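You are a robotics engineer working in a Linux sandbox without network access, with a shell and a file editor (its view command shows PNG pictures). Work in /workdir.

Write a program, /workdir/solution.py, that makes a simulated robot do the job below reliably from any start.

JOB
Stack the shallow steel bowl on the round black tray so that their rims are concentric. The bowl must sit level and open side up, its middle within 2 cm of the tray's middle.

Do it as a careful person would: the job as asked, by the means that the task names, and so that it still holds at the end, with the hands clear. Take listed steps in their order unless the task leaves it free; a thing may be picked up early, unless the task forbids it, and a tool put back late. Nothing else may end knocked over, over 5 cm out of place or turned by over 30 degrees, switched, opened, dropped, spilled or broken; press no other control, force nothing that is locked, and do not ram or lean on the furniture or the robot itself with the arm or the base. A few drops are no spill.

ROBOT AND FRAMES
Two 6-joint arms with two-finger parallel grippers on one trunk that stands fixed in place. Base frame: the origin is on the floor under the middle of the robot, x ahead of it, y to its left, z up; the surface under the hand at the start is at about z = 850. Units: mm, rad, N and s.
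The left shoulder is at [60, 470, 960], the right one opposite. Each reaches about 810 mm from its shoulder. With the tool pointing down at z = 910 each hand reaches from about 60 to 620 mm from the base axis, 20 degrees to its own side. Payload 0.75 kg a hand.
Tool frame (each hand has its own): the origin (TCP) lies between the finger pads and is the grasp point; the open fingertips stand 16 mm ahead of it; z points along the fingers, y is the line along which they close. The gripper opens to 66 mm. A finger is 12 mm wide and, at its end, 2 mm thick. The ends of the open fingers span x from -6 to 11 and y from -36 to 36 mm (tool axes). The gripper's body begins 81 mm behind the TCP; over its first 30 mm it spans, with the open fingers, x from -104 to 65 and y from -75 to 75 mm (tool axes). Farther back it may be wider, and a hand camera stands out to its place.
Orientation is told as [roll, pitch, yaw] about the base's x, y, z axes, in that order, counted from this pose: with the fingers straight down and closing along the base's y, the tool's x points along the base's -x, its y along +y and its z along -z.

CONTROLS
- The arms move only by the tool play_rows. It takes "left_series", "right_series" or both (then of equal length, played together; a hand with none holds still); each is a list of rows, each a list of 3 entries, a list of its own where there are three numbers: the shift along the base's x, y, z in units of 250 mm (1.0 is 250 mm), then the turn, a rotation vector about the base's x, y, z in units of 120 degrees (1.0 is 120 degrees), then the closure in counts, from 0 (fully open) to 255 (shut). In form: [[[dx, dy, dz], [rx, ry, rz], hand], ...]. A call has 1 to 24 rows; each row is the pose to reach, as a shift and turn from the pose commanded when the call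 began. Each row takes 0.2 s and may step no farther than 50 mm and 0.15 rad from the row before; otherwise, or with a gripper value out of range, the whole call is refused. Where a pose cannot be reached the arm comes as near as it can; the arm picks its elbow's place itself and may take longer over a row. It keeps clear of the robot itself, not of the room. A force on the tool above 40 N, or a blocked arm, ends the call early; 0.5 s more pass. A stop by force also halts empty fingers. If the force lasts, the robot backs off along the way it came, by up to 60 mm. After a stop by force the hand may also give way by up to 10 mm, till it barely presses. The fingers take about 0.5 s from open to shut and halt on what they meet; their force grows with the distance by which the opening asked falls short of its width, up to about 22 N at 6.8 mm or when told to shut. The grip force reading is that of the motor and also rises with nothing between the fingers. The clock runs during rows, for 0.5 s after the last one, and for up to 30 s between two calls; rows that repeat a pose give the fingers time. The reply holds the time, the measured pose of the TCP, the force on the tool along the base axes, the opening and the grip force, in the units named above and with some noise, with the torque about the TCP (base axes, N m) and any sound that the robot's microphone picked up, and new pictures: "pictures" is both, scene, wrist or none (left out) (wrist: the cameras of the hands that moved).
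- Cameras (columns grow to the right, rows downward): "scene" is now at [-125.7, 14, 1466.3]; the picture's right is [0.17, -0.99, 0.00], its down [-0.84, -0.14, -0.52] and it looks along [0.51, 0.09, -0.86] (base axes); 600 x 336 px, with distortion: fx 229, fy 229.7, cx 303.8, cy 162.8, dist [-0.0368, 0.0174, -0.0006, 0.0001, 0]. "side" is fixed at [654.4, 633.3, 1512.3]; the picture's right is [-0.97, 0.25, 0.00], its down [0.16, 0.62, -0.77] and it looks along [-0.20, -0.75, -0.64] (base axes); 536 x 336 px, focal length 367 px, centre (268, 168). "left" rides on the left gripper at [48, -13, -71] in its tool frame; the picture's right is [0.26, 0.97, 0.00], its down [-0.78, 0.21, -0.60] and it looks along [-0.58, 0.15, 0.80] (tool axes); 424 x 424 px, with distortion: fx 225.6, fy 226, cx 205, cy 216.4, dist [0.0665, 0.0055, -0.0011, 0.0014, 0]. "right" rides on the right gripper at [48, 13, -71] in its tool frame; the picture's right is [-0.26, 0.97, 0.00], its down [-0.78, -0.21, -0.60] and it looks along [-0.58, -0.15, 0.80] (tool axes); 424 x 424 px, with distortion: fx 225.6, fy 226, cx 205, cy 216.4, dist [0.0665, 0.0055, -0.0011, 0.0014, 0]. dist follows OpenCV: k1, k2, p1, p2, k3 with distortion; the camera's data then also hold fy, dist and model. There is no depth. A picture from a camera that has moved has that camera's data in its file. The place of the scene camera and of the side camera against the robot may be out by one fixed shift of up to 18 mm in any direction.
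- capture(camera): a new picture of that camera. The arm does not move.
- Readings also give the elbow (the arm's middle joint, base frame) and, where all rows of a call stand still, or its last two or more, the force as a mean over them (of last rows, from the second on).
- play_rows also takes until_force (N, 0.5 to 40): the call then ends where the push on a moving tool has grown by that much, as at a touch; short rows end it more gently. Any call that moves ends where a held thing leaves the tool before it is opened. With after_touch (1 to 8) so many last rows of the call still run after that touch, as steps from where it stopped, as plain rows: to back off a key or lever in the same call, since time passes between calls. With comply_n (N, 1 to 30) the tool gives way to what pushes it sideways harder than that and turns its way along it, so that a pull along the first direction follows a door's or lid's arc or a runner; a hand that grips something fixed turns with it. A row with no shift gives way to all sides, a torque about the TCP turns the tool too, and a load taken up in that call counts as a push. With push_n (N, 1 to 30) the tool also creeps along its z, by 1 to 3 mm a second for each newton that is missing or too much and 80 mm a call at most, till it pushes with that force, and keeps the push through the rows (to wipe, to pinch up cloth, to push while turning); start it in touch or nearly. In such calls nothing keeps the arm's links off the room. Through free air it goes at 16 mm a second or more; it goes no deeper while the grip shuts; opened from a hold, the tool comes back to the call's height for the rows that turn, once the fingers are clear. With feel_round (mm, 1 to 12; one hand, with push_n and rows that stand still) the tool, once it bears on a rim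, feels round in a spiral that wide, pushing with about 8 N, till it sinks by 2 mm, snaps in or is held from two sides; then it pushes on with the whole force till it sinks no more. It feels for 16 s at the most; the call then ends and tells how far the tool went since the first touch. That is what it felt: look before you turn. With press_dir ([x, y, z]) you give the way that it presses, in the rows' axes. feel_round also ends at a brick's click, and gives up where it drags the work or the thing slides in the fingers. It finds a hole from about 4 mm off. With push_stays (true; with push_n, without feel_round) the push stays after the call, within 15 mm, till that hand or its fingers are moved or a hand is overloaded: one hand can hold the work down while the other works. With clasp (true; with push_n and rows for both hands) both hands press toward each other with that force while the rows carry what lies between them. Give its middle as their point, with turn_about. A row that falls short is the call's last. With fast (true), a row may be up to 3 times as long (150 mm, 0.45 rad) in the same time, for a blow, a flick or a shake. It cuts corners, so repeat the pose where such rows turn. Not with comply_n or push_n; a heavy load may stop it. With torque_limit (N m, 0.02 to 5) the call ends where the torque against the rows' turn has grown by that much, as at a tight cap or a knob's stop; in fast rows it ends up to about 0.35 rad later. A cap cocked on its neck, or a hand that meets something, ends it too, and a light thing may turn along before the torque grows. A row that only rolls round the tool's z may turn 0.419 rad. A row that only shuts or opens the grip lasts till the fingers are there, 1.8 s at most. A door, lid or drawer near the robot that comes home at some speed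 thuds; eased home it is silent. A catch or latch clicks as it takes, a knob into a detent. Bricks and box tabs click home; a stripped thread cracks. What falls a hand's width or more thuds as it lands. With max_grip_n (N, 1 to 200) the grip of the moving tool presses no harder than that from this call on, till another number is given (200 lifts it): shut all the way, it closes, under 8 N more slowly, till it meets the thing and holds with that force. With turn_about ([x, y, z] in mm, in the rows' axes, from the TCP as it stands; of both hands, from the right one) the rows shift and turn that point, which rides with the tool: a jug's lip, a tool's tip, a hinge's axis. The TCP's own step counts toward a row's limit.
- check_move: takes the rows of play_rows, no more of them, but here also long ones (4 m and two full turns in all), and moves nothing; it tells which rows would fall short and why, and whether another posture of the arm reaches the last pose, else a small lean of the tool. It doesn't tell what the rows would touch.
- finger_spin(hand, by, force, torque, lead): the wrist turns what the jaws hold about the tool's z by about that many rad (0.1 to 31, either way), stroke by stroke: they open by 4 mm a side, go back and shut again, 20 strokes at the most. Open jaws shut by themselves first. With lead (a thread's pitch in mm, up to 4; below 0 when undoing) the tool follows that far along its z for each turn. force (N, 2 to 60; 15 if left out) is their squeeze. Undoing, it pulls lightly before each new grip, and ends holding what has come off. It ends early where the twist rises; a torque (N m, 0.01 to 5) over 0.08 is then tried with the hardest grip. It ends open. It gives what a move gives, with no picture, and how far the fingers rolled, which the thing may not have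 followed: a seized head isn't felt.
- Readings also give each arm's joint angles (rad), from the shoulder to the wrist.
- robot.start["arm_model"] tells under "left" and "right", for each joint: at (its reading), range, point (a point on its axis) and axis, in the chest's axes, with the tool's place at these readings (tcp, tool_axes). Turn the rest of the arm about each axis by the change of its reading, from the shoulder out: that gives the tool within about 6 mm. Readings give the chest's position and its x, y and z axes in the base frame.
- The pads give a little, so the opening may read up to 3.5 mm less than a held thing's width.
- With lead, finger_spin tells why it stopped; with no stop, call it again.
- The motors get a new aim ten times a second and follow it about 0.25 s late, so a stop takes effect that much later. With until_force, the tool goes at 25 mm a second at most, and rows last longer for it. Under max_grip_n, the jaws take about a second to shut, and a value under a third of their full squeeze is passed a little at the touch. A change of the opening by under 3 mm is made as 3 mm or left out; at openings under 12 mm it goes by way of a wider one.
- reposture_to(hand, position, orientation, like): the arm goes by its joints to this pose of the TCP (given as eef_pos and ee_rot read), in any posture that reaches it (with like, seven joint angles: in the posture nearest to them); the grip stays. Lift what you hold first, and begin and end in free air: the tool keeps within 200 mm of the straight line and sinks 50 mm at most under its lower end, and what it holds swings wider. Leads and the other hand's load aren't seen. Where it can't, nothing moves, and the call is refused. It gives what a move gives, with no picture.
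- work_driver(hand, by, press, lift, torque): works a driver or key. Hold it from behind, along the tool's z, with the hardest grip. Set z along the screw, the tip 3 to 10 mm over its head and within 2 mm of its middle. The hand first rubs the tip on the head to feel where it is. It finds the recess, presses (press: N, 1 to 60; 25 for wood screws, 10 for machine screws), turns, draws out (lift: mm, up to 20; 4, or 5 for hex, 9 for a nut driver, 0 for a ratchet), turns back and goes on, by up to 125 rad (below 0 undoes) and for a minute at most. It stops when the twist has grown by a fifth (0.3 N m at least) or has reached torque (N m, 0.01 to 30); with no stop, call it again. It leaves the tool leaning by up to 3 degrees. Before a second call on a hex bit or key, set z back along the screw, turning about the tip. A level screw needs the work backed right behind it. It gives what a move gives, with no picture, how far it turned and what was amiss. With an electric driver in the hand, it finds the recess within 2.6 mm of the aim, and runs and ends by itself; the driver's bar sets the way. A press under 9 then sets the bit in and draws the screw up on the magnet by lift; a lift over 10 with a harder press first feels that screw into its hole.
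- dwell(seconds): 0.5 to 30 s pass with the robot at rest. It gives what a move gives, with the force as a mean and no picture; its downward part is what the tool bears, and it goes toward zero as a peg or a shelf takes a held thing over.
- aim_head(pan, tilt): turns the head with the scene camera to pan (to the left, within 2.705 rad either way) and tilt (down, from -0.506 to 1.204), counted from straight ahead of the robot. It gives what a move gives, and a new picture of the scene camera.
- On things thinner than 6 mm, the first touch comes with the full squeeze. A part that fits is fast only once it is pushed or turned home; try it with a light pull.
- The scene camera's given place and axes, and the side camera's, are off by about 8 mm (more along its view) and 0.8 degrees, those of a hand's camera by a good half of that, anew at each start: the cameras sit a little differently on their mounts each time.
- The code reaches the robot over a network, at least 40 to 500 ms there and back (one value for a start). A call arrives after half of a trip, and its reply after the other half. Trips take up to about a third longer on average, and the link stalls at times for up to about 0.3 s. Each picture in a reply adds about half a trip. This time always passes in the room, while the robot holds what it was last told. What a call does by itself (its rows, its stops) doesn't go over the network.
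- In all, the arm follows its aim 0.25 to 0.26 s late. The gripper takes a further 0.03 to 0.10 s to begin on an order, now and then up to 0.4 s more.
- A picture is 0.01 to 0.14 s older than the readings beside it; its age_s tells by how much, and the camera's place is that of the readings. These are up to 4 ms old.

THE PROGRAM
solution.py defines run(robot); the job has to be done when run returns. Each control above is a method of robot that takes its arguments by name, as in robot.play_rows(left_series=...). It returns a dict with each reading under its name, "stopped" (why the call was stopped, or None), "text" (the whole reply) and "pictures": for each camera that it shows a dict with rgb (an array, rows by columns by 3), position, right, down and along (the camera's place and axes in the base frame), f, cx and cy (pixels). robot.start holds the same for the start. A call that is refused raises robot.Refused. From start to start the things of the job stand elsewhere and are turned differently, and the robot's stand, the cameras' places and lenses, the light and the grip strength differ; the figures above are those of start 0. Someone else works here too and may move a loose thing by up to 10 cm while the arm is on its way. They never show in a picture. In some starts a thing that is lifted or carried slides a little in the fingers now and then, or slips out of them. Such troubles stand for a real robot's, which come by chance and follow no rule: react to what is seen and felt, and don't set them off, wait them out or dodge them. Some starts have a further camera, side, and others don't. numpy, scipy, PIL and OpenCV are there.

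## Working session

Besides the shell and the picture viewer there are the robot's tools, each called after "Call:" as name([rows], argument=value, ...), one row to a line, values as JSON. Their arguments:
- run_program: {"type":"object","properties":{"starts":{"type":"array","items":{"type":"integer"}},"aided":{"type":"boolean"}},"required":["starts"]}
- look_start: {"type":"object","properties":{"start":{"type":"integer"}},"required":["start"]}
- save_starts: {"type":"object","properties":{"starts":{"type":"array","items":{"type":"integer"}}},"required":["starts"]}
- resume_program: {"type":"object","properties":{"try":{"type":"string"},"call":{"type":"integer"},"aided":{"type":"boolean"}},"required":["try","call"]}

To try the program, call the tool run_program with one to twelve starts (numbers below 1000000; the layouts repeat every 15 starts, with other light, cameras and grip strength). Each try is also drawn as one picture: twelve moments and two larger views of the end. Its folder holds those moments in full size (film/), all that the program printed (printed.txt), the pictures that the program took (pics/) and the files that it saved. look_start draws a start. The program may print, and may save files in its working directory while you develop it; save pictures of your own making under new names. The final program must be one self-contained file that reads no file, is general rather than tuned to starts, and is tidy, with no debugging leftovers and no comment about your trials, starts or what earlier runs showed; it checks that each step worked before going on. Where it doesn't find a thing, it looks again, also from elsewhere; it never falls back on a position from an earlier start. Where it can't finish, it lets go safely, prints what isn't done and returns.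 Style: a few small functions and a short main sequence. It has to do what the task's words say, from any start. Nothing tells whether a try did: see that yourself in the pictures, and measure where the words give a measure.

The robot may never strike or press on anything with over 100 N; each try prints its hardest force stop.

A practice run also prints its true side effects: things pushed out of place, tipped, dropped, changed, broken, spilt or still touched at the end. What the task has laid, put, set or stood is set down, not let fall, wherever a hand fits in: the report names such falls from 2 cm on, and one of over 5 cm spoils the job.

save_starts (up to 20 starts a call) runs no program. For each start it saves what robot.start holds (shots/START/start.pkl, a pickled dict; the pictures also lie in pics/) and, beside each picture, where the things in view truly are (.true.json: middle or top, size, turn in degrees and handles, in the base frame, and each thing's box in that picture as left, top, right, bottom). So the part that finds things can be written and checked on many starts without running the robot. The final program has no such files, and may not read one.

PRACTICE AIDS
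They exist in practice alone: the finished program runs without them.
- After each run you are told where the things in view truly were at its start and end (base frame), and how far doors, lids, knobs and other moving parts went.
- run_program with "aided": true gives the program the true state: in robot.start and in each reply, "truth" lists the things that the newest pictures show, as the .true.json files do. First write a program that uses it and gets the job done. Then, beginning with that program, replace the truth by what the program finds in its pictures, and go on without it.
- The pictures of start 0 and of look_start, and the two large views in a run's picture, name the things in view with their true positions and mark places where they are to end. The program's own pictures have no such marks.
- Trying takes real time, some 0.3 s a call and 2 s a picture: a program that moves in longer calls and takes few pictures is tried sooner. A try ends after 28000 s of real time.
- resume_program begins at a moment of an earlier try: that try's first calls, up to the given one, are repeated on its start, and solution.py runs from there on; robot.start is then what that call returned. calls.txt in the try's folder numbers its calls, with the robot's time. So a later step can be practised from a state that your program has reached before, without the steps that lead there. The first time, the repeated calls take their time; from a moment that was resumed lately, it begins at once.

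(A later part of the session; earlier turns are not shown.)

Call:
run_program(starts=[0,1,2,4,5,6,7,8,9,10,11,14], aided=true)

```text
start 0: the program ran to its end; ended at 98 s after 54 calls; force stops 0; side effects: none; picture: runs/003_start0/film.png
truly, at the start (base frame, mm): garnish bowl middle [390.0, -253.0, 876.0], turned -101.0 degrees; round tray middle [561.0, 117.0, 862.0], turned 20.0 degrees; shaker lid middle [580.0, -400.0, 1004.0], turned -90.0 degrees; shaker tin middle [580.0, -400.0, 920.0], turned -90.0 degrees; coaster middle [660.0, -219.0, 853.0], turned -90.0 degrees
truly, at the end (base frame, mm): garnish bowl middle [560.0, 99.0, 880.0], turned -45.0 degrees; round tray middle [561.0, 117.0, 862.0], turned 20.0 degrees; shaker lid middle [580.0, -400.0, 1004.0], turned -90.0 degrees; shaker tin middle [580.0, -400.0, 920.0], turned -90.0 degrees; sponge middle [540.0, -570.0, 866.0]; jigger middle [540.0, -730.0, 894.0], turned -90.0 degrees
truly, parts that move: gantry curacao push bar slides from 0 (shut) to 12 (open) mm: -0 at the start, -0 to -0 on the way, -0 at the end
0], 4), ('tray', [561.0, 117.0, 862.0], 0)]
carry left t 67.4 at [303.1 -12.7 937.6] err [-0.8 -6.2  8.3] [-0.6 -0.4 -0.5] F [10.1, -20.0, -2.9] gap 3.3 21.9 None
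carry left t 68.9 at [339.1  29.5 930.8] err [-1.3 -0.1  1.5] [ 0.  -0.1  0. ] F [12.6, -17.8, -3.4] gap 3.3 22.2 None
carry left t 70.3 at [376.7  65.1 930.3] err [-0.3  0.2  1. ] [-0.3 -0.1  0.2] F [12.9, -17.2, -3.4] gap 3.3 22.2 None
carry left t 71.8 at [414.8  98.7 929.6] err [ 0.8 -0.8  0.3] [-0.1 -0.1 -0.2] F [10.8, -12.4, -6.9] gap 3.3 22.3 None
carry left t 73.3 at [449.  136.3 930.3] err [-2.6  2.9  1. ] [-0.   0.1  0.2] F [-5.2, 3.9, -10.4] gap 3.3 21.7 None
carry left t 74.8 at [490.8 166.2 943.7] err [ 0.8 -0.8 14.4] [-0.8 -1.5 -0.2] F [-17.0, 10.9, -5.0] gap 3.3 21.6 None
over left t 75.9 at [490.1 167.6 930.6] err [0.1 0.6 1.3] [0.1 0.1 0.2] F [-15.8, 10.7, -4.4] gap 3.3 22.2 None
   truth over [('bowl', [555.0, 103.0, 920.0], 4), ('tray', [561.0, 117.0, 862.0], 0)]
down20 left t 77.9 at [492.3 165.6 919.9] err [ 2.3 -1.4  4.6] [-0.4 -0.4  0.2] F [2.6, -3.2, 5.6] gap 3.3 22.0 None
down12 left t 79.6 at [490.8 166.6 907.7] err [ 0.8 -0.4  0.4] [-0.3 -0.2  0.2] F [2.8, -1.6, 5.0] gap 3.3 22.5 None
   truth down12 [('bowl', [555.0, 102.0, 898.0], 4), ('tray', [561.0, 117.0, 862.0], 0)]
down8 left t 81.2 at [490.1 168.2 903.4] err [0.1 1.2 0.1] [0.2 0.1 0.2] F [4.1, -2.2, 5.4] gap 3.3 22.2 None
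down4 left t 82.5 at [489.7 167.4 898.8] err [-0.3  0.4 -0.5] [-0.1 -0.2 -0.1] F [-1.1, 1.1, 2.7] gap 3.3 21.8 None
down0 left t 83.8 at [489.4 167.8 893.8] err [-0.6  0.8 -1.5] [ 0.2  0.3 -0.1] F [-3.6, 3.7, 4.6] gap 3.3 21.6 None
down-4 left t 85.1 at [489.9 167.2 893.5] err [-0.1  0.2  2.2] [-0.   0.1  0. ] F [-6.7, 4.4, 5.7] gap 3.3 22.8 None
down-8 left t 86.6 at [493.  165.  892.3] err [ 3. -2.  5.] [-0.5 -1.   0.2] F [2.9, -1.2, 8.8] gap 3.3 21.6 None
open left t 89.5 at [492.8 164.6 892.2] err [-0.2 -0.4 -0.1] [-0.3  0.2  0.2] F [-1.9, 0.6, -0.3] gap 50.2 0.1 None
out left t 91.9 at [466.3 183.5 967.3] err [ -2.7   2.  -27.3] [ 1.9  2.3 -0.4] F [0.1, 0.3, -10.2] gap 50.2 0.1 None
check left t 93.8 at [ 439.   123.9 1057.2] err [ 4.3 -2.6  3.6] [-0.1 -0.5  0.1] F [-4.2, 4.2, -9.1] gap 66.0 0.0 None
   truth check [('bowl', [560.0, 99.0, 880.0], 0), ('tray', [561.0, 117.0, 862.0], 0)]
park left t 97.5 at [ 272.7  468.2 1118.3] err [ 2.7 -1.8 18.3] [-2.7  1.2  0.1] F [11.9, -1.7, 7.7] gap 66.0 0.0 None
   truth survey [('bowl', [560.0, 99.0, 880.0], 0), ('tray', [561.0, 117.0, 862.0], 0)]

start 1: the program ran to its end; ended at 86 s after 56 calls; force stops 0; side effects: none; picture: runs/003_start1/film.png
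truly, at the start (base frame, mm): garnish bowl middle [304.0, -247.0, 876.0], turned -158.0 degrees; round tray middle [416.0, 295.0, 862.0], turned -23.0 degrees; coaster middle [530.0, -150.0, 853.0], turned -90.0 degrees; shaker lid middle [580.0, -450.0, 1004.0], turned -90.0 degrees; shaker tin middle [580.0, -450.0, 920.0], turned -90.0 degrees
truly, at the end (base frame, mm): garnish bowl middle [420.0, 292.0, 880.0], turned -114.0 degrees; round tray middle [416.0, 295.0, 862.0], turned -22.0 degrees; shaker lid middle [580.0, -450.0, 1004.0], turned -90.0 degrees; shaker tin middle [580.0, -450.0, 920.0], turned -90.0 degrees; sponge middle [540.0, -620.0, 866.0]
truly, parts that move: bar power switch turns from 0 (shut) to 90 (open) degrees: 90 at the start, 90 to 90 on the way, 90 at the end
 [9.9, -15.5, -3.3] gap 2.6 33.4 None
carry left t 61.7 at [347.2 101.5 933.3] err [-0.9 -1.1  4. ] [-0.2 -0.3 -0.3] F [10.0, -14.3, -2.3] gap 2.6 33.3 None
carry left t 62.9 at [347.5 151.4 932.1] err [1.  0.4 2.8] [-0.1 -0.1  0.1] F [10.5, -13.8, -3.4] gap 2.6 32.9 None
carry left t 64.2 at [345.3 198.7 932.2] err [0.7 0.2 2.9] [-0.2 -0.4  0.2] F [10.2, -11.6, -2.5] gap 2.6 33.7 None
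carry left t 65.3 at [339.8 244.4 930.7] err [-2.6 -0.4  1.4] [ 0.2  0.  -0.2] F [11.0, -10.9, -2.5] gap 2.6 32.7 None
carry left t 66.7 at [342.5 289.7 932. ] err [ 2.4 -0.1  2.7] [-0.5 -0.3  0. ] F [10.7, -6.5, -5.6] gap 2.6 33.2 None
carry left t 67.8 at [337.8 332.9 931. ] err [-0.3 -0.4  1.7] [-0.3 -0.4 -0. ] F [12.1, -7.4, -3.0] gap 2.6 32.7 None
over left t 68.6 at [337.  335.  930.1] err [-1.1  1.7  0.8] [-0.  -0.1  0.5] F [8.8, -1.9, -5.5] gap 2.6 32.5 None
   truth over [('bowl', [414.0, 297.0, 912.0], 0), ('tray', [416.0, 295.0, 862.0], 0)]
down20 left t 70.0 at [339.  333.9 922.5] err [0.9 0.6 7.2] [-0.3 -0.9  0.2] F [0.7, 0.9, 5.7] gap 2.6 32.9 None
down12 left t 71.4 at [339.1 332.7 906.8] err [ 1.  -0.6 -0.5] [ 0.2 -0.1 -0.2] F [1.5, 0.7, 6.5] gap 2.6 33.3 None
   truth down12 [('bowl', [415.0, 294.0, 889.0], 0), ('tray', [416.0, 295.0, 862.0], 0)]
down8 left t 72.5 at [337.7 332.3 902.9] err [-0.4 -1.  -0.4] [-0.   0.2 -0.3] F [0.9, -1.1, 7.1] gap 2.6 32.7 None
down4 left t 73.4 at [338.  333.6 899.2] err [-0.1  0.3 -0.1] [-0.3  0.2  0. ] F [0.7, -1.4, 5.7] gap 2.6 33.0 None
down0 left t 74.4 at [339.2 334.6 896.6] err [1.1 1.3 1.3] [ 0.1 -0.5  0. ] F [2.5, -0.3, 8.0] gap 2.6 33.1 None
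down-4 left t 75.4 at [340.1 332.6 895.3] err [ 2.  -0.7  4. ] [-0.5 -0.7  0.4] F [-2.9, 4.4, 11.7] gap 2.6 32.4 None
down-8 left t 76.5 at [341.8 330.8 894. ] err [ 3.7 -2.5  6.7] [-0.8 -1.4  0.1] F [-5.2, 3.9, 19.4] gap 2.6 33.0 None
open left t 79.0 at [341.8 330.6 895.2] err [ 0.  -0.2  1.2] [-0.4  0.1 -0.1] F [-0.4, -1.7, -2.1] gap 50.4 0.2 None
out left t 80.9 at [305.5 348.4 975. ] err [ -9.8   4.2 -22.3] [ 0.5  1.  -0. ] F [0.6, -2.8, -9.5] gap 50.4 0.1 None
check left t 82.3 at [ 348.2  399.3 1058.5] err [ 1.1 -2.   4.9] [-0.6 -1.2  0.3] F [-8.9, -0.5, -9.3] gap 66.0 0.1 None
   truth check [('bowl', [420.0, 292.0, 880.0], 0), ('tray', [416.0, 295.0, 862.0], 0)]
park left t 86.3 at [ 270.6  468.8 1101.4] err [ 0.6 -1.2  1.4] [ 0.5  0.7 -0.6] F [-8.7, -0.5, -10.6] gap 66.0 0.1 None
   truth survey [('bowl', [420.0, 292.0, 880.0], 0), ('tray', [416.0, 295.0, 862.0], 0)]

start 2: the program ran to its end; ended at 53 s after 33 calls; force stops 0; side effects: none; picture: runs/003_start2/film.png
truly, at the start (base frame, mm): garnish bowl middle [412.0, -85.0, 876.0], turned 140.0 degrees; round tray middle [465.0, 409.0, 862.0], turned 132.0 degrees; coaster middle [660.0, -13.0, 853.0], turned -90.0 degrees
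truly, at the end (base frame, mm): garnish bowl middle [473.0, 413.0, 880.0], turned -171.0 degrees; round tray middle [465.0, 409.0, 862.0], turned 132.0 degrees; shaker lid middle [580.0, -400.0, 1004.0], turned -90.0 degrees; shaker tin middle [580.0, -400.0, 920.0], turned -90.0 degrees; sponge middle [540.0, -570.0, 866.0]; jigger middle [540.0, -730.0, 894.0], turned -90.0 degrees
.1 -0.   0.1] F [9.7, -11.0, -2.7] gap 2.5 27.9 None
carry left t 27.9 at [368.8 191.4 932.8] err [-2.  -1.   3.5] [-0.3 -0.2 -0.1] F [10.8, -11.0, -2.7] gap 2.5 28.3 None
carry left t 29.1 at [372.6 241.4 931.4] err [1.1 0.5 2.1] [-0.1 -0.2  0.1] F [10.4, -8.1, -2.8] gap 2.5 28.3 None
carry left t 30.3 at [373.  285.9 932.1] err [ 0.7 -2.1  2.8] [-0.2 -0.3 -0.1] F [12.6, -7.7, -2.8] gap 2.5 28.2 None
carry left t 31.5 at [374.2 334.7 930.7] err [0.6 0.9 1.4] [-0.2 -0.1 -0. ] F [11.3, -7.5, -3.5] gap 2.5 28.3 None
carry left t 32.8 at [374.6 377.9 928.3] err [-1.1 -0.4 -1. ] [-0. -0. -0.] F [10.6, -4.5, -1.5] gap 2.5 28.1 None
carry left t 34.0 at [380.8 421.6 930.9] err [ 1.7 -0.3  1.6] [ 0.2 -0.2 -0.2] F [11.6, -3.8, -6.3] gap 2.5 28.2 None
over left t 34.8 at [378.3 423.  929.3] err [-0.8  1.1  0. ] [0.  0.2 0.4] F [13.2, -1.0, -3.5] gap 2.5 27.8 None
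   truth over [('bowl', [467.0, 412.0, 919.0], 4), ('tray', [465.0, 409.0, 862.0], 0)]
down20 left t 36.4 at [378.5 422.  923.5] err [-0.6  0.1  8.2] [-0.3 -1.1 -0. ] F [0.7, -1.8, 6.6] gap 2.5 28.0 None
down12 left t 37.9 at [378.3 422.5 906.8] err [-0.8  0.6 -0.5] [-0.1 -0.4 -0. ] F [1.1, 1.9, 6.8] gap 2.5 27.7 None
   truth down12 [('bowl', [467.0, 412.0, 897.0], 4), ('tray', [465.0, 409.0, 862.0], 0)]
down8 left t 39.0 at [377.6 421.8 900.2] err [-1.5 -0.1 -3.1] [0.2 0.6 0.4] F [-6.5, 3.3, 0.6] gap 2.5 28.1 None
down4 left t 40.0 at [379.6 421.4 900.6] err [ 0.5 -0.5  1.3] [-0.1 -0.  -0.2] F [-3.1, -1.2, 3.5] gap 2.5 28.2 None
down0 left t 41.0 at [380.4 421.6 897.6] err [ 1.3 -0.3  2.3] [-0.1 -0.2 -0.3] F [0.3, -1.0, 6.9] gap 2.5 28.3 None
down-4 left t 42.3 at [381.5 422.3 892.4] err [2.4 0.4 1.1] [-0.1 -0.4  0.2] F [0.3, 1.5, 8.5] gap 2.3 28.3 None
down-8 left t 43.3 at [380.8 421.9 890.8] err [ 1.7 -0.   3.5] [-0.1 -1.   0.2] F [-1.0, 1.0, 6.9] gap 2.3 28.6 None
open left t 45.1 at [378.8 422.  887.2] err [-2.   0.1 -3.6] [-0.   0.6 -0.1] F [1.2, -0.9, 6.2] gap 50.8 0.0 None
out left t 47.2 at [350.  425.9 980.2] err [-0.6 -0.4 -9.8] [ 0.5  1.5 -0.2] F [2.3, -0.5, -8.7] gap 50.8 0.0 None
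check left t 48.6 at [ 367.1  489.7 1058.3] err [-0.1  0.2  4.7] [-0.4 -0.9  0.2] F [-7.1, -2.4, -8.6] gap 65.7 0.1 None
   truth check [('bowl', [473.0, 413.0, 880.0], 0), ('tray', [465.0, 409.0, 862.0], 0)]
park left t 52.3 at [ 270.4  469.9 1102.9] err [ 0.4 -0.1  2.9] [ 0.8  0.4 -0.6] F [-5.3, -0.7, -7.7] gap 65.7 0.1 None
   truth survey [('bowl', [473.0, 413.0, 880.0], 0), ('tray', [465.0, 409.0, 862.0], 0)]

start 4: the program ran to its end; ended at 59 s after 39 calls; force stops 0; side effects: none; picture: runs/003_start4/film.png
truly, at the start (base frame, mm): garnish bowl middle [318.0, -54.0, 876.0], turned -3.0 degrees; round tray middle [432.0, 324.0, 862.0], turned -80.0 degrees; coaster middle [660.0, -31.0, 853.0], turned -90.0 degrees
truly, at the end (base frame, mm): garnish bowl middle [437.0, 316.0, 880.0], turned 38.0 degrees; round tray middle [432.0, 324.0, 862.0], turned -80.0 degrees; shaker lid middle [580.0, -450.0, 1004.0], turned -90.0 degrees; shaker tin middle [580.0, -450.0, 920.0], turned -90.0 degrees; sponge middle [540.0, -620.0, 866.0]
0.2  0.1] F [11.1, -16.5, -2.6] gap 2.6 23.8 None
carry left t 36.3 at [338.9 128.1 932. ] err [-0.1  0.5  2.7] [ 0.2 -0.1 -0.2] F [10.7, -14.4, -3.2] gap 2.6 24.5 None
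carry left t 37.4 at [341.  174.3 933.4] err [-0.5 -1.4  4.1] [-0.1 -0.1  0.2] F [11.3, -13.9, -2.0] gap 2.6 24.4 None
carry left t 38.6 at [343.5 222.8 931.6] err [-0.2 -0.   2.3] [-0.2 -0.2 -0.2] F [12.2, -12.0, -3.7] gap 2.6 24.2 None
carry left t 39.9 at [347.5 269.  930.6] err [1.7 0.5 1.3] [-0.2 -0.1 -0. ] F [12.6, -10.5, -3.5] gap 2.6 23.6 None
carry left t 41.1 at [348.2 311.3 931.6] err [ 0.1 -1.5  2.3] [-0.  -0.3  0.1] F [13.3, -8.7, -4.7] gap 2.6 24.0 None
carry left t 42.3 at [351.4 356.1 930.4] err [0.2 0.4 1.1] [-0.  -0.1  0. ] F [15.1, -5.5, -4.4] gap 2.6 23.9 None
over left t 43.0 at [351.4 356.7 930.2] err [0.2 1.  0.9] [ 0.  -0.1  0.2] F [14.1, -4.7, -4.6] gap 2.6 24.1 None
   truth over [('bowl', [433.0, 321.0, 916.0], 2), ('tray', [432.0, 324.0, 862.0], 0)]
down20 left t 44.5 at [350.6 357.2 923.1] err [-0.6  1.5  7.8] [-0.5 -1.3  0.3] F [2.4, 1.3, 7.5] gap 2.6 24.0 None
down12 left t 45.8 at [351.6 355.1 906.7] err [ 0.4 -0.6 -0.6] [-0.2  0.1 -0.2] F [0.1, 0.0, 7.0] gap 2.6 23.9 None
   truth down12 [('bowl', [433.0, 318.0, 893.0], 2), ('tray', [432.0, 324.0, 862.0], 0)]
down8 left t 46.8 at [351.5 355.6 903. ] err [ 0.3 -0.1 -0.3] [-0.  -0.  -0.2] F [1.7, 0.8, 7.8] gap 2.6 23.6 None
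down4 left t 47.8 at [350.8 355.4 900. ] err [-0.4 -0.3  0.7] [-0.  -0.  -0.2] F [1.7, 0.6, 6.7] gap 2.6 24.5 None
down0 left t 48.8 at [351.5 355.9 895.6] err [0.3 0.2 0.3] [ 0.2 -0.2  0.4] F [0.1, 0.4, 8.7] gap 2.6 24.2 None
down-4 left t 49.7 at [352.7 354.6 894.4] err [ 1.5 -1.1  3.1] [-0.4 -0.6 -0.1] F [0.1, -1.2, 12.9] gap 2.6 23.8 None
down-8 left t 50.9 at [353.9 354.3 892.9] err [ 2.7 -1.4  5.6] [-0.4 -1.  -0.2] F [-2.3, -0.2, 20.5] gap 2.6 23.9 None
open left t 52.4 at [350.6 355.5 885.1] err [-3.3  1.2 -7.8] [0.5 1.4 0.1] F [0.9, -2.3, 6.2] gap 50.3 0.0 None
out left t 54.4 at [322.1 367.2 975.6] err [ -2.6   1.5 -12.7] [0.8 2.  0. ] F [2.4, -1.0, -11.0] gap 50.3 0.1 None
check left t 55.8 at [ 307.9  304.1 1056.4] err [0.8 0.9 2.8] [ 0.1 -0.5  0. ] F [-3.0, 4.8, -9.8] gap 65.9 0.0 None
   truth check [('bowl', [437.0, 316.0, 880.0], 0), ('tray', [432.0, 324.0, 862.0], 0)]
park left t 58.6 at [ 268.7  467.5 1106.5] err [-1.3 -2.5  6.5] [-1.6  0.5  0.2] F [-8.5, -1.6, -11.5] gap 65.9 0.0 None
   truth survey [('bowl', [437.0, 316.0, 880.0], 0), ('tray', [432.0, 324.0, 862.0], 0)]

start 5: the program ran to its end; ended at 49 s after 31 calls; force stops 0; side effects: none; picture: runs/003_start5/film.png
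truly, at the start (base frame, mm): garnish bowl middle [389.0, -28.0, 876.0], turned 14.0 degrees; round tray middle [540.0, 315.0, 862.0], turned 169.0 degrees; coaster middle [660.0, 19.0, 853.0], turned -90.0 degrees
truly, at the end (base frame, mm): garnish bowl middle [546.0, 315.0, 880.0], turned 51.0 degrees; round tray middle [540.0, 315.0, 862.0], turned 169.0 degrees; shaker lid middle [580.0, -450.0, 1004.0], turned -90.0 degrees; shaker tin middle [580.0, -450.0, 920.0], turned -90.0 degrees; sponge middle [540.0, -620.0, 866.0]
.7 -0.5 -0.4] F [12.6, -14.6, -3.1] gap 2.5 21.8 None
carry left t 24.5 at [370.9 133.  931.2] err [-2.1 -0.6  1.9] [-0.2 -0.1 -0.1] F [11.4, -14.4, -4.1] gap 2.5 21.7 None
carry left t 25.7 at [389.3 176.9 930.8] err [0.4 0.1 1.5] [ 0.3 -0.1  0.1] F [11.8, -11.5, -3.0] gap 2.5 21.7 None
carry left t 26.9 at [405.9 218.6 930.7] err [ 0.8 -0.5  1.4] [-0.1 -0.1  0. ] F [13.5, -10.7, -2.6] gap 2.5 22.7 None
carry left t 28.2 at [422.  259.5 929.6] err [ 0.3 -1.   0.3] [-0.3  0.1  0.1] F [13.8, -9.6, -5.0] gap 2.5 22.0 None
carry left t 29.4 at [437.5 301.1 929.1] err [-1.6 -0.2 -0.2] [ 0.3 -0.1 -0.2] F [14.2, -7.4, -3.7] gap 2.5 21.6 None
carry left t 30.6 at [454.2 342.3 930.6] err [-3.2  0.6  1.3] [-0.4 -0.   0.3] F [-4.5, 0.6, -8.0] gap 2.5 22.0 None
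over left t 31.4 at [458.3 342.6 934.7] err [0.9 0.9 5.4] [-0.2 -0.7  0.3] F [-8.7, 3.7, -4.6] gap 2.5 22.0 None
   truth over [('bowl', [543.0, 316.0, 924.0], 3), ('tray', [540.0, 315.0, 862.0], 0)]
down20 left t 33.1 at [461.1 341.4 924.1] err [ 3.7 -0.3  8.8] [-0.1 -1.  -0.3] F [0.7, -0.8, 5.8] gap 2.5 22.3 None
down12 left t 34.5 at [457.6 342.6 907.3] err [0.2 0.9 0. ] [-0.  -0.4  0.1] F [1.6, -0.9, 5.2] gap 2.5 21.7 None
   truth down12 [('bowl', [542.0, 316.0, 896.0], 3), ('tray', [540.0, 315.0, 862.0], 0)]
down8 left t 35.7 at [456.9 342.4 901.7] err [-0.5  0.7 -1.6] [0.2 0.3 0.1] F [-4.4, 2.2, 2.2] gap 2.5 21.6 None
down4 left t 36.7 at [458.3 341.3 901.2] err [ 0.9 -0.4  1.9] [-0.  -0.   0.1] F [1.1, 0.5, 6.0] gap 2.5 21.7 None
down0 left t 37.7 at [457.  340.3 895. ] err [-0.4 -1.4 -0.3] [-0.2  0.1 -0.5] F [1.2, -1.2, 5.7] gap 2.5 22.0 None
down-4 left t 38.8 at [458.1 342.  892.6] err [0.7 0.3 1.3] [-0.3 -0.5  0.4] F [2.4, -0.1, 6.8] gap 2.5 21.5 None
down-8 left t 39.9 at [459.  341.2 891.9] err [ 1.6 -0.5  4.6] [-0.4 -0.7  0. ] F [-1.0, -0.3, 10.6] gap 2.5 21.9 None
open left t 41.9 at [457.6 342.  887.8] err [-1.4  0.8 -4.1] [0.5 0.6 0.1] F [0.4, 0.2, 5.4] gap 50.6 0.0 None
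out left t 44.0 at [428.9 351.2 973.5] err [ -1.8   0.7 -17.2] [0.8 2.2 0. ] F [2.3, 0.5, -10.1] gap 50.6 0.1 None
check left t 45.4 at [ 459.2  408.3 1053.3] err [ 2.7 -2.  -0.3] [-0.4  0.1 -0.1] F [1.4, -1.5, -8.3] gap 65.5 0.0 None
   truth check [('bowl', [546.0, 315.0, 880.0], 0), ('tray', [540.0, 315.0, 862.0], 0)]
park left t 49.2 at [ 272.3  470.2 1110.3] err [ 2.3  0.2 10.3] [ 2.5  2.  -0.6] F [1.8, -0.8, -8.6] gap 65.5 0.1 None
   truth survey [('bowl', [546.0, 315.0, 880.0], 0), ('tray', [540.0, 315.0, 862.0], 0)]

start 6: the program ran to its end; ended at 79 s after 53 calls; force stops 0; side effects: none; picture: runs/003_start6/film.png
truly, at the start (base frame, mm): garnish bowl middle [389.0, -159.0, 876.0], turned -174.0 degrees; round tray middle [453.0, 280.0, 862.0], turned 12.0 degrees; coaster middle [679.0, -100.0, 853.0], turned -90.0 degrees
truly, at the end (base frame, mm): garnish bowl middle [459.0, 275.0, 880.0], turned -145.0 degrees; round tray middle [453.0, 280.0, 862.0], turned 12.0 degrees; shaker lid middle [630.0, -400.0, 1004.0], turned -90.0 degrees; shaker tin middle [630.0, -400.0, 920.0], turned -90.0 degrees; sponge middle [590.0, -570.0, 866.0]
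truly, parts that move: bar power switch turns from 0 (shut) to 90 (open) degrees: 90 at the start, 90 to 90 on the way, 90 at the end
], 4), ('tray', [453.0, 280.0, 862.0], 0)]
carry left t 55.5 at [374.5  50.9 939. ] err [ 2.1 -4.3  9.7] [-0.7 -0.7  0. ] F [11.7, -16.5, -1.9] gap 2.8 25.8 None
carry left t 57.0 at [373.9 111.4 934.4] err [0.6 1.2 5.1] [-0.2 -0.3 -0.1] F [12.6, -13.5, -2.2] gap 2.8 26.0 None
carry left t 58.2 at [373.6 162.9 932.1] err [-0.2 -1.2  2.8] [-0.3 -0.1 -0. ] F [12.2, -11.8, -2.6] gap 2.8 26.5 None
carry left t 59.4 at [373.8 217.  931.7] err [-0.3  0.2  2.4] [ 0.1 -0.1 -0. ] F [11.8, -10.7, -2.4] gap 2.8 25.6 None
carry left t 60.7 at [374.  268.2 932.5] err [-0.3  0.1  3.2] [-0.2 -0.3  0.1] F [12.4, -9.2, -2.0] gap 2.8 26.3 None
carry left t 62.0 at [375.1 317.2 930.6] err [ 0.3 -0.6  1.3] [-0.2  0.  -0.1] F [13.3, -8.0, -2.0] gap 2.8 25.8 None
over left t 62.8 at [374.4 318.3 929.8] err [-0.4  0.5  0.5] [-0.2  0.  -0.1] F [12.7, -6.8, -1.2] gap 2.8 26.4 None
   truth over [('bowl', [457.0, 278.0, 922.0], 4), ('tray', [453.0, 280.0, 862.0], 0)]
down20 left t 64.3 at [376.6 319.  925.3] err [ 1.8  1.2 10. ] [-0.4 -1.5  0.6] F [2.3, -0.5, 6.5] gap 2.8 25.7 None
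down12 left t 66.0 at [374.1 317.3 906.5] err [-0.7 -0.5 -0.8] [ 0.   0.1 -0.4] F [1.4, -1.1, 5.2] gap 2.8 25.6 None
   truth down12 [('bowl', [456.0, 276.0, 898.0], 4), ('tray', [453.0, 280.0, 862.0], 0)]
down8 left t 67.1 at [374.4 317.1 903.3] err [-0.4 -0.7  0. ] [-0.   0.1 -0.3] F [2.4, -2.4, 5.6] gap 2.8 26.3 None
down4 left t 68.1 at [375.6 318.2 899.6] err [0.8 0.4 0.3] [0.2 0.1 0.2] F [1.2, -1.2, 6.1] gap 2.8 25.8 None
down0 left t 69.1 at [375.5 318.4 894.4] err [ 0.7  0.6 -0.9] [-0.1 -0.3  0.2] F [2.6, -1.0, 6.5] gap 2.8 25.8 None
down-4 left t 70.1 at [374.3 318.5 891.6] err [-0.5  0.7  0.3] [-0.1 -0.2  0.1] F [-5.2, 2.5, 2.6] gap 2.8 26.4 None
down-8 left t 71.1 at [375.1 318.  890.9] err [0.3 0.2 3.6] [-0.2 -0.4  0.1] F [-3.8, 2.7, 9.6] gap 2.8 25.8 None
open left t 72.7 at [374.8 317.7 887.7] err [-0.3 -0.3 -3.2] [0.1 0.4 0.1] F [-2.8, 1.2, 4.1] gap 50.2 0.1 None
out left t 74.7 at [348.2 331.1 978.4] err [ -1.2   1.1 -12.3] [ 0.8  1.5 -0.1] F [0.4, 0.9, -10.5] gap 50.2 0.0 None
check left t 76.1 at [ 328.   268.1 1057.8] err [ 1.2 -0.7  4.2] [-0.2 -0.7 -0.1] F [-4.7, 6.0, -9.1] gap 66.0 0.0 None
   truth check [('bowl', [459.0, 275.0, 880.0], 0), ('tray', [453.0, 280.0, 862.0], 0)]
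park left t 79.0 at [ 269.8  467.  1104.3] err [-0.2 -3.   4.3] [-1.6  1.1  0. ] F [-7.7, -0.8, -11.5] gap 66.0 0.0 None
   truth survey [('bowl', [459.0, 275.0, 880.0], 0), ('tray', [453.0, 280.0, 862.0], 0)]

start 7: the program ran to its end; ended at 98 s after 55 calls; force stops 0; side effects: none; picture: runs/003_start7/film.png
truly, at the start (base frame, mm): garnish bowl middle [348.0, -199.0, 876.0], turned 63.0 degrees; round tray middle [421.0, 305.0, 862.0], turned -155.0 degrees; coaster middle [549.0, -100.0, 853.0], turned -90.0 degrees; shaker lid middle [580.0, -400.0, 1004.0], turned -90.0 degrees; shaker tin middle [580.0, -400.0, 920.0], turned -90.0 degrees
truly, at the end (base frame, mm): garnish bowl middle [428.0, 298.0, 880.0], turned 93.0 degrees; round tray middle [421.0, 305.0, 862.0], turned -155.0 degrees; shaker lid middle [580.0, -400.0, 1004.0], turned -90.0 degrees; shaker tin middle [580.0, -400.0, 920.0], turned -90.0 degrees; sponge middle [540.0, -570.0, 866.0]; jigger middle [540.0, -730.0, 894.0], turned -90.0 degrees
 [11.9, -17.7, -2.7] gap 2.3 32.9 None
carry left t 68.7 at [358.2  97.5 933.5] err [ 0.7 -0.3  4.2] [-0.  -0.3 -0. ] F [10.8, -15.8, -2.0] gap 2.3 33.6 None
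carry left t 70.2 at [353.8 149.1 933.4] err [-1.   0.1  4.1] [-0.3 -0.3  0.2] F [12.0, -13.0, -2.5] gap 2.3 33.5 None
carry left t 71.7 at [351.5 199.4 932.7] err [-0.3  0.3  3.4] [-0.3 -0.1 -0.3] F [11.9, -11.1, -2.0] gap 2.3 32.7 None
carry left t 73.2 at [348.7 247.8 930.6] err [ 0.2 -0.2  1.3] [ 0.1  0.1 -0.1] F [11.7, -9.2, -1.8] gap 2.3 33.1 None
carry left t 74.7 at [345.5 295.3 932.6] err [ 0.4 -0.1  3.3] [-0.2 -0.4  0.3] F [12.6, -8.3, -1.1] gap 2.3 33.4 None
carry left t 76.3 at [343.1 341.3 931.3] err [1.1 0.2 2. ] [-0.3 -0.4 -0.3] F [11.7, -5.6, -6.1] gap 2.3 33.1 None
over left t 77.4 at [341.9 342.5 930.6] err [-0.1  1.4  1.3] [ 0.1 -0.1  0.7] F [12.6, -4.4, -3.1] gap 2.3 32.9 None
   truth over [('bowl', [422.0, 300.0, 922.0], 5), ('tray', [421.0, 305.0, 862.0], 0)]
down20 left t 79.4 at [341.1 340.1 922.2] err [-0.9 -1.   6.9] [-0.6 -0.6 -0.3] F [0.2, -2.0, 7.5] gap 2.3 33.0 None
down12 left t 81.0 at [342.5 340.5 907. ] err [ 0.5 -0.6 -0.3] [-0.1 -0.3 -0.2] F [0.5, -0.3, 6.6] gap 2.3 32.9 None
   truth down12 [('bowl', [422.0, 298.0, 899.0], 5), ('tray', [421.0, 305.0, 862.0], 0)]
down8 left t 82.7 at [342.2 341.9 903.6] err [0.2 0.8 0.3] [ 0.2 -0.2  0.3] F [2.5, 0.4, 8.1] gap 2.3 33.0 None
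down4 left t 84.0 at [341.3 341.1 898.7] err [-0.7  0.  -0.6] [ 0.2  0.3 -0. ] F [2.2, -2.0, 5.6] gap 2.3 32.6 None
down0 left t 85.2 at [342.1 340.6 895.6] err [ 0.1 -0.5  0.3] [-0.1 -0.3  0.1] F [1.2, -0.2, 8.0] gap 2.3 33.0 None
down-4 left t 86.5 at [342.1 341.  892.1] err [ 0.1 -0.1  0.8] [-0.1  0.   0.1] F [-4.9, 0.7, 8.8] gap 2.3 33.2 None
down-8 left t 87.8 at [344.3 340.2 891. ] err [ 2.3 -0.9  3.7] [-0.4 -0.7  0.1] F [-0.6, -0.1, 14.1] gap 2.3 32.7 None
open left t 89.7 at [342.6 340.9 887. ] err [-1.7  0.7 -4. ] [ 0.5  0.5 -0.4] F [3.4, -2.7, 5.9] gap 50.9 0.1 None
out left t 92.0 at [315.1 354.1 978.3] err [ -1.8   1.4 -11.6] [0.6 1.5 0. ] F [1.5, -1.1, -10.8] gap 50.9 0.0 None
check left t 93.7 at [ 295.7  292.  1060.7] err [0.6 0.9 7.1] [-0.3 -1.1  0.1] F [-6.3, 7.9, -9.6] gap 65.9 0.0 None
   truth check [('bowl', [428.0, 298.0, 880.0], 0), ('tray', [421.0, 305.0, 862.0], 0)]
park left t 96.9 at [ 270.4  466.5 1101.5] err [ 0.4 -3.5  1.5] [-0.8  0.5  0. ] F [-9.3, -1.7, -10.9] gap 65.9 0.0 None
   truth survey [('bowl', [428.0, 298.0, 880.0], 0), ('tray', [421.0, 305.0, 862.0], 0)]

start 8: the program ran to its end; ended at 84 s after 55 calls; force stops 0; side effects: none; picture: runs/003_start8/film.png
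truly, at the start (base frame, mm): garnish bowl middle [409.0, -223.0, 876.0], turned -19.0 degrees; round tray middle [514.0, 190.0, 862.0], turned -52.0 degrees; shaker lid middle [630.0, -350.0, 1004.0], turned -90.0 degrees; shaker tin middle [630.0, -350.0, 920.0], turned -90.0 degrees; bar power switch middle [203.0, -230.0, 673.0], turned to 90.0 degrees (shut 0.0, open 90.0)
truly, at the end (base frame, mm): garnish bowl middle [516.0, 190.0, 880.0], turned 23.0 degrees; round tray middle [514.0, 190.0, 862.0], turned -52.0 degrees; shaker lid middle [630.0, -350.0, 1004.0], turned -90.0 degrees; sponge middle [590.0, -520.0, 866.0]; shaker tin middle [630.0, -350.0, 920.0], turned -90.0 degrees; jigger middle [590.0, -680.0, 894.0], turned -90.0 degrees
truly, parts that move: bar power switch turns from 0 (shut) to 90 (open) degrees: 90 at the start, 90 to 90 on the way, 90 at the end
-0.3 -0.2] F [9.1, -19.3, -1.9] gap 3.1 33.4 None
carry left t 60.7 at [334.   16.8 932.1] err [0.5 1.7 2.8] [-0.1 -0.2  0.2] F [8.8, -17.5, -2.2] gap 3.1 33.3 None
carry left t 61.8 at [356.1  62.1 931.3] err [1.4 1.1 2. ] [ 0.   0.1 -0.2] F [11.0, -14.8, -2.1] gap 3.1 33.4 None
carry left t 63.0 at [374.9 104.5 930.3] err [-0.8 -1.5  1. ] [ 0.1 -0.2  0.2] F [11.7, -13.8, -2.5] gap 3.1 33.0 None
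carry left t 64.2 at [395.9 150.3 931.4] err [-0.9  0.2  2.1] [-0.1 -0.3 -0.1] F [12.3, -11.1, -2.7] gap 3.1 32.8 None
carry left t 65.4 at [418.3 191.7 932.5] err [ 0.2 -1.5  3.2] [-0.2 -0.2 -0.1] F [13.0, -11.9, -3.4] gap 3.1 33.0 None
carry left t 66.5 at [440.9 237.1 929.1] err [ 0.8  1.5 -0.2] [0.1 0.1 0.1] F [14.3, -9.3, -3.6] gap 3.1 32.6 None
over left t 67.3 at [441.  237.6 929.1] err [ 0.9  2.  -0.2] [0.1 0.1 0.1] F [7.3, -3.1, -5.6] gap 3.1 32.8 None
   truth over [('bowl', [516.0, 194.0, 921.0], 3), ('tray', [514.0, 190.0, 862.0], 0)]
down20 left t 68.7 at [441.4 235.  926.8] err [ 1.3 -0.6 11.5] [-0.8 -1.1  0.1] F [5.3, -3.0, 3.5] gap 3.1 33.3 None
down12 left t 70.3 at [440.9 235.2 910.6] err [ 0.8 -0.4  3.3] [-0.4 -0.4 -0. ] F [2.7, -1.6, 4.7] gap 3.1 32.7 None
   truth down12 [('bowl', [516.0, 191.0, 904.0], 4), ('tray', [514.0, 190.0, 862.0], 0)]
down8 left t 71.5 at [440.6 235.8 903. ] err [ 0.5  0.2 -0.3] [ 0.1 -0.3 -0. ] F [3.2, -0.5, 6.5] gap 3.1 32.6 None
down4 left t 72.4 at [439.5 235.1 899.2] err [-0.6 -0.5 -0.1] [-0.1  0.3  0.1] F [1.0, -0.6, 4.2] gap 3.1 32.9 None
down0 left t 73.4 at [439.8 235.5 896.2] err [-0.3 -0.1  0.9] [-0.1 -0.1 -0. ] F [2.1, -0.3, 5.2] gap 3.1 32.7 None
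down-4 left t 74.3 at [440.1 235.1 891.3] err [ 0.  -0.5  0. ] [-0.1 -0.1 -0. ] F [1.2, -0.5, 5.2] gap 3.1 32.7 None
down-8 left t 75.3 at [440.2 235.7 889.9] err [0.1 0.1 2.6] [ 0.2 -0.3 -0.2] F [1.6, 0.0, 7.2] gap 3.1 32.8 None
open left t 76.9 at [439.9 235.5 888.7] err [-0.3 -0.2 -1.2] [-0.1  0.3  0.2] F [0.4, -1.0, 4.0] gap 50.2 0.1 None
out left t 78.8 at [414.  252.2 974.6] err [ -2.    1.9 -17.1] [1.1 1.5 0.2] F [0.0, -0.1, -8.8] gap 50.2 0.0 None
check left t 80.2 at [ 456.9  299.2 1056.4] err [ 1.3 -3.2  2.8] [-0.1  0.3 -0.3] F [-0.9, -1.2, -8.6] gap 66.0 0.1 None
   truth check [('bowl', [516.0, 190.0, 880.0], 0), ('tray', [514.0, 190.0, 862.0], 0)]
park left t 84.4 at [ 274.3  471.  1110.9] err [ 4.3  1.  10.9] [ 2.7  1.  -0.2] F [9.2, -1.1, 3.7] gap 66.0 0.1 None
   truth survey [('bowl', [516.0, 190.0, 880.0], 0), ('tray', [514.0, 190.0, 862.0], 0)]

start 9: the program ran to its end; ended at 134 s after 85 calls; force stops 0; side effects: none; picture: runs/003_start9/film.png
truly, at the start (base frame, mm): garnish bowl middle [321.0, -250.0, 876.0], turned -164.0 degrees; round tray middle [401.0, 252.0, 862.0], turned 139.0 degrees; shaker lid middle [580.0, -350.0, 1004.0], turned -90.0 degrees; shaker tin middle [580.0, -350.0, 920.0], turned -90.0 degrees
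truly, at the end (base frame, mm): garnish bowl middle [407.0, 249.0, 880.0], turned -121.0 degrees; round tray middle [401.0, 252.0, 862.0], turned 139.0 degrees; shaker lid middle [580.0, -350.0, 1004.0], turned -90.0 degrees; sponge middle [540.0, -520.0, 866.0]; shaker tin middle [580.0, -350.0, 920.0], turned -90.0 degrees; jigger middle [540.0, -680.0, 894.0], turned -90.0 degrees
'tray', [401.0, 252.0, 862.0], 0)]
carry left t 109.0 at [350.9  42.7 939.6] err [-0.8 -4.9 10.3] [-0.9 -0.3 -0.4] F [9.6, -15.5, -2.6] gap 2.4 33.3 None
carry left t 110.3 at [348.7 101.6 932.9] err [1.  1.7 3.6] [-0.2 -0.2 -0.3] F [10.4, -13.8, -2.3] gap 2.4 33.3 None
carry left t 111.6 at [343.3 150.7 933.4] err [ 0.  -0.7  4.1] [-0.2 -0.4 -0. ] F [10.7, -12.5, -2.3] gap 2.4 33.1 None
carry left t 112.8 at [338.4 201.3 932.9] err [-0.  -0.6  3.6] [-0.4 -0.2  0.3] F [10.5, -10.6, -2.3] gap 2.4 32.9 None
carry left t 114.1 at [333.9 251.3 930.2] err [0.7 0.2 0.9] [-0.1  0.1 -0.2] F [10.0, -10.2, -1.7] gap 2.4 32.5 None
carry left t 115.4 at [328.3 296.9 933.4] err [ 0.5 -1.9  4.1] [-0.4 -0.3  0. ] F [10.8, -8.5, -4.5] gap 2.4 33.1 None
over left t 116.3 at [327.4 299.9 931. ] err [-0.4  1.1  1.7] [ 0.1 -0.1  0.1] F [7.9, -8.4, -2.5] gap 2.4 33.0 None
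   truth over [('bowl', [402.0, 253.0, 922.0], 4), ('tray', [401.0, 252.0, 862.0], 0)]
down20 left t 117.9 at [327.5 300.2 921.8] err [-0.3  1.4  6.5] [-0.4 -0.8  0.2] F [2.2, 0.1, 6.4] gap 2.4 33.2 None
down12 left t 119.4 at [328.4 298.5 906.5] err [ 0.6 -0.3 -0.8] [-0.  -0.   0.1] F [1.3, -1.4, 6.5] gap 2.4 33.3 None
   truth down12 [('bowl', [403.0, 251.0, 898.0], 4), ('tray', [401.0, 252.0, 862.0], 0)]
down8 left t 120.6 at [327.9 298.3 903.6] err [ 0.1 -0.5  0.3] [0. 0. 0.] F [1.4, -1.3, 6.6] gap 2.4 33.0 None
down4 left t 121.7 at [327.9 298.4 900.1] err [ 0.1 -0.4  0.8] [0. 0. 0.] F [1.6, -0.4, 6.9] gap 2.4 32.7 None
down0 left t 122.8 at [327.2 298.5 894.9] err [-0.6 -0.3 -0.4] [-0.  -0.  -0.2] F [0.6, -2.7, 6.6] gap 2.4 33.0 None
down-4 left t 123.8 at [327.2 299.4 891.7] err [-0.6  0.6  0.4] [-0.2 -0.1  0. ] F [1.5, -1.7, 7.7] gap 2.4 33.3 None
down-8 left t 124.9 at [329.9 298.2 890.1] err [ 2.1 -0.6  2.8] [-0.5 -0.9  0. ] F [-2.8, 1.5, 9.9] gap 2.4 33.7 None
open left t 127.4 at [329.7 297.6 890.1] err [-0.2 -0.6  0. ] [-0.1  0.1  0.1] F [-0.9, -1.8, -0.8] gap 50.7 0.0 None
out left t 129.5 at [302.1 316.3 979.1] err [ -3.1   3.  -13.5] [1.4 2.  0.2] F [1.3, 1.0, -10.0] gap 50.7 0.0 None
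check left t 130.9 at [ 275.6  256.5 1057.6] err [1.2 0.7 4. ] [-0.4 -1.2 -0. ] F [-5.2, 8.7, -8.5] gap 65.6 0.0 None
   truth check [('bowl', [407.0, 249.0, 880.0], 0), ('tray', [401.0, 252.0, 862.0], 0)]
park left t 133.7 at [ 271.   466.4 1102.9] err [ 1.  -3.6  2.9] [-1.1  0.7  0.2] F [-8.1, -1.9, -9.0] gap 65.6 0.1 None
   truth survey [('bowl', [407.0, 249.0, 880.0], 0), ('tray', [401.0, 252.0, 862.0], 0)]

start 10: the program ran to its end; ended at 96 s after 55 calls; force stops 0; side effects: none; picture: runs/003_start10/film.png
truly, at the start (base frame, mm): garnish bowl middle [424.0, -279.0, 876.0], turned -103.0 degrees; round tray middle [669.0, 118.0, 862.0], turned 165.0 degrees; shaker lid middle [630.0, -400.0, 1004.0], turned -90.0 degrees; shaker tin middle [630.0, -400.0, 920.0], turned -90.0 degrees; coaster middle [710.0, -224.0, 853.0], turned -90.0 degrees
truly, at the end (base frame, mm): garnish bowl middle [677.0, 121.0, 880.0], turned -44.0 degrees; round tray middle [669.0, 118.0, 862.0], turned 165.0 degrees; shaker lid middle [630.0, -400.0, 1004.0], turned -90.0 degrees; shaker tin middle [630.0, -400.0, 920.0], turned -90.0 degrees; sponge middle [590.0, -570.0, 866.0]
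truly, parts that move: bar power switch turns from 0 (shut) to 90 (open) degrees: 90 at the start, 90 to 90 on the way, 90 at the end; gantry curacao push bar slides from 0 (shut) to 12 (open) mm: -0 at the start, -0 to -0 on the way, -0 at the end; gantry whisky push bar slides from 0 (shut) to 12 (open) mm: -0 at the start, -0 to -0 on the way, -0 at the end
ay', [669.0, 118.0, 862.0], 0)]
carry left t 67.1 at [391.9  24.3 935. ] err [-2.2 -4.6  5.7] [-0.4 -0.4 -0.4] F [12.5, -17.9, -2.6] gap 2.5 32.8 None
carry left t 68.7 at [431.4  57.  934.3] err [-1.5  1.1  5. ] [-0.6 -0.3  0.1] F [-2.8, 1.6, -6.6] gap 2.5 33.2 None
carry left t 70.1 at [472.2  82.3 942.3] err [-0.  -0.2 13. ] [-0.8 -1.1 -0.1] F [-15.2, 13.8, -5.3] gap 2.5 33.3 None
carry left t 71.5 at [511.9 108.3 929.1] err [-0.3 -0.6 -0.2] [ 0.2  0.  -0.1] F [-16.3, 12.0, -3.7] gap 2.5 33.5 None
carry left t 73.0 at [552.7 135.1 928.5] err [ 0.  -0.  -0.8] [-0.1  0.2  0. ] F [-18.6, 11.8, -4.3] gap 2.5 32.7 None
carry left t 74.4 at [594.5 161.3 928.7] err [ 0.7 -0.2 -0.6] [ 0.  -0.2 -0.1] F [-20.9, 13.0, -4.6] gap 2.5 32.8 None
over left t 75.5 at [595.  161.2 928.9] err [ 1.2 -0.3 -0.4] [-0.  -0.2  0. ] F [-17.3, 9.7, -4.3] gap 2.5 32.7 None
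   truth over [('bowl', [675.0, 123.0, 919.0], 5), ('tray', [669.0, 118.0, 862.0], 0)]
down20 left t 77.4 at [595.  162.2 920.3] err [1.2 0.7 5. ] [ 0.1 -0.2  0.4] F [4.5, -1.8, 4.7] gap 2.5 33.0 None
down12 left t 79.0 at [593.7 161.3 907.9] err [-0.1 -0.2  0.6] [-0.2 -0.1  0. ] F [4.5, -2.8, 5.0] gap 2.5 33.1 None
   truth down12 [('bowl', [673.0, 123.0, 898.0], 5), ('tray', [669.0, 118.0, 862.0], 0)]
down8 left t 80.5 at [591.6 162.8 899.2] err [-2.2  1.3 -4.1] [0.3 0.6 0. ] F [-19.2, 11.0, -2.2] gap 2.5 33.2 None
down4 left t 81.7 at [593.4 161.2 899. ] err [-0.4 -0.3 -0.3] [-0.1  0.2  0.1] F [-9.1, 5.3, 0.7] gap 2.5 32.9 None
down0 left t 82.9 at [593.8 161.1 896. ] err [-0.  -0.4  0.7] [ 0.1  0.2 -0.2] F [-11.6, 7.2, 1.0] gap 2.5 32.9 None
down-4 left t 84.2 at [595.8 160.5 894. ] err [ 2.  -1.   2.7] [-0.3 -0.8 -0.3] F [4.5, -2.4, 5.0] gap 2.5 33.2 None
down-8 left t 85.7 at [595.7 161.1 892.5] err [ 1.9 -0.4  5.2] [-0.1 -0.8 -0.1] F [-5.4, 2.4, 4.2] gap 2.5 33.2 None
open left t 88.1 at [595.6 161.3 892.3] err [-0.1  0.2 -0.2] [-0.1  0.1  0. ] F [4.3, -2.0, 0.9] gap 51.0 0.1 None
out left t 90.3 at [569.8 176.3 968. ] err [ -0.8   0.7 -26.9] [1.3 2.5 0.1] F [-1.5, 1.6, -8.2] gap 51.0 0.1 None
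check left t 92.1 at [ 544.9  115.9 1075.5] err [ 2.5 -0.2 21.9] [-0.9 -2.   0.2] F [-20.2, 17.5, -11.7] gap 66.0 0.1 None
   truth check [('bowl', [677.0, 121.0, 880.0], 0), ('tray', [669.0, 118.0, 862.0], 0)]
park left t 95.8 at [ 272.8  467.2 1106.5] err [ 2.8 -2.8  6.5] [-1.1  0.8  0.1] F [11.3, -1.8, 5.8] gap 66.0 0.1 None
   truth survey [('bowl', [677.0, 121.0, 880.0], 0), ('tray', [669.0, 118.0, 862.0], 0)]

start 11: the program ran to its end; ended at 82 s after 56 calls; force stops 0; side effects: none; picture: runs/003_start11/film.png
truly, at the start (base frame, mm): garnish bowl middle [624.0, -170.0, 876.0], turned 2.0 degrees; round tray middle [544.0, 254.0, 862.0], turned -81.0 degrees; jigger middle [540.0, -680.0, 894.0], turned -90.0 degrees; plastic cup middle [570.0, -830.0, 887.0], turned -10.0 degrees; plastic cup middle [515.0, -910.0, 887.0], turned 30.0 degrees; sponge middle [540.0, -520.0, 866.0]; plastic cup middle [680.0, -750.0, 887.0], turned 70.0 degrees; plastic cup middle [650.0, -940.0, 887.0], turned -50.0 degrees; shaker lid middle [580.0, -350.0, 1004.0], turned -90.0 degrees; shaker tin middle [580.0, -350.0, 920.0], turned -90.0 degrees
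truly, at the end (base frame, mm): garnish bowl middle [556.0, 260.0, 880.0], turned 69.0 degrees; round tray middle [544.0, 254.0, 862.0], turned -81.0 degrees; shaker lid middle [580.0, -350.0, 1004.0], turned -90.0 degrees; sponge middle [540.0, -520.0, 866.0]; shaker tin middle [580.0, -350.0, 920.0], turned -90.0 degrees; jigger middle [540.0, -680.0, 894.0], turned -90.0 degrees
truly, parts that move: lime cordial pump slides from 0 (shut) to 18 (open) mm: -0 at the start, -0 to -0 on the way, -0 at the end; sugar syrup pump slides from 0 (shut) to 18 (open) mm: -0 at the start, -0 to -0 on the way, -0 at the end
, 5), ('tray', [544.0, 254.0, 862.0], 0)]
carry left t 59.0 at [373.5  47.1 938.3] err [ 2.1 -4.1  9. ] [-0.8 -0.5  0.2] F [11.5, -16.7, -2.7] gap 2.4 32.7 None
carry left t 60.2 at [389.6 100.3 932.2] err [ 0.1 -0.5  2.9] [ 0.  -0.3 -0.2] F [12.4, -15.0, -3.2] gap 2.4 33.1 None
carry left t 61.3 at [407.4 149.2 931.8] err [-0.3 -0.2  2.5] [-0.2 -0.2  0. ] F [13.4, -13.4, -3.9] gap 2.4 33.0 None
carry left t 62.5 at [425.8 196.5 929.8] err [-0.3 -0.4  0.5] [-0.2  0.1 -0. ] F [14.4, -11.7, -3.4] gap 2.4 33.0 None
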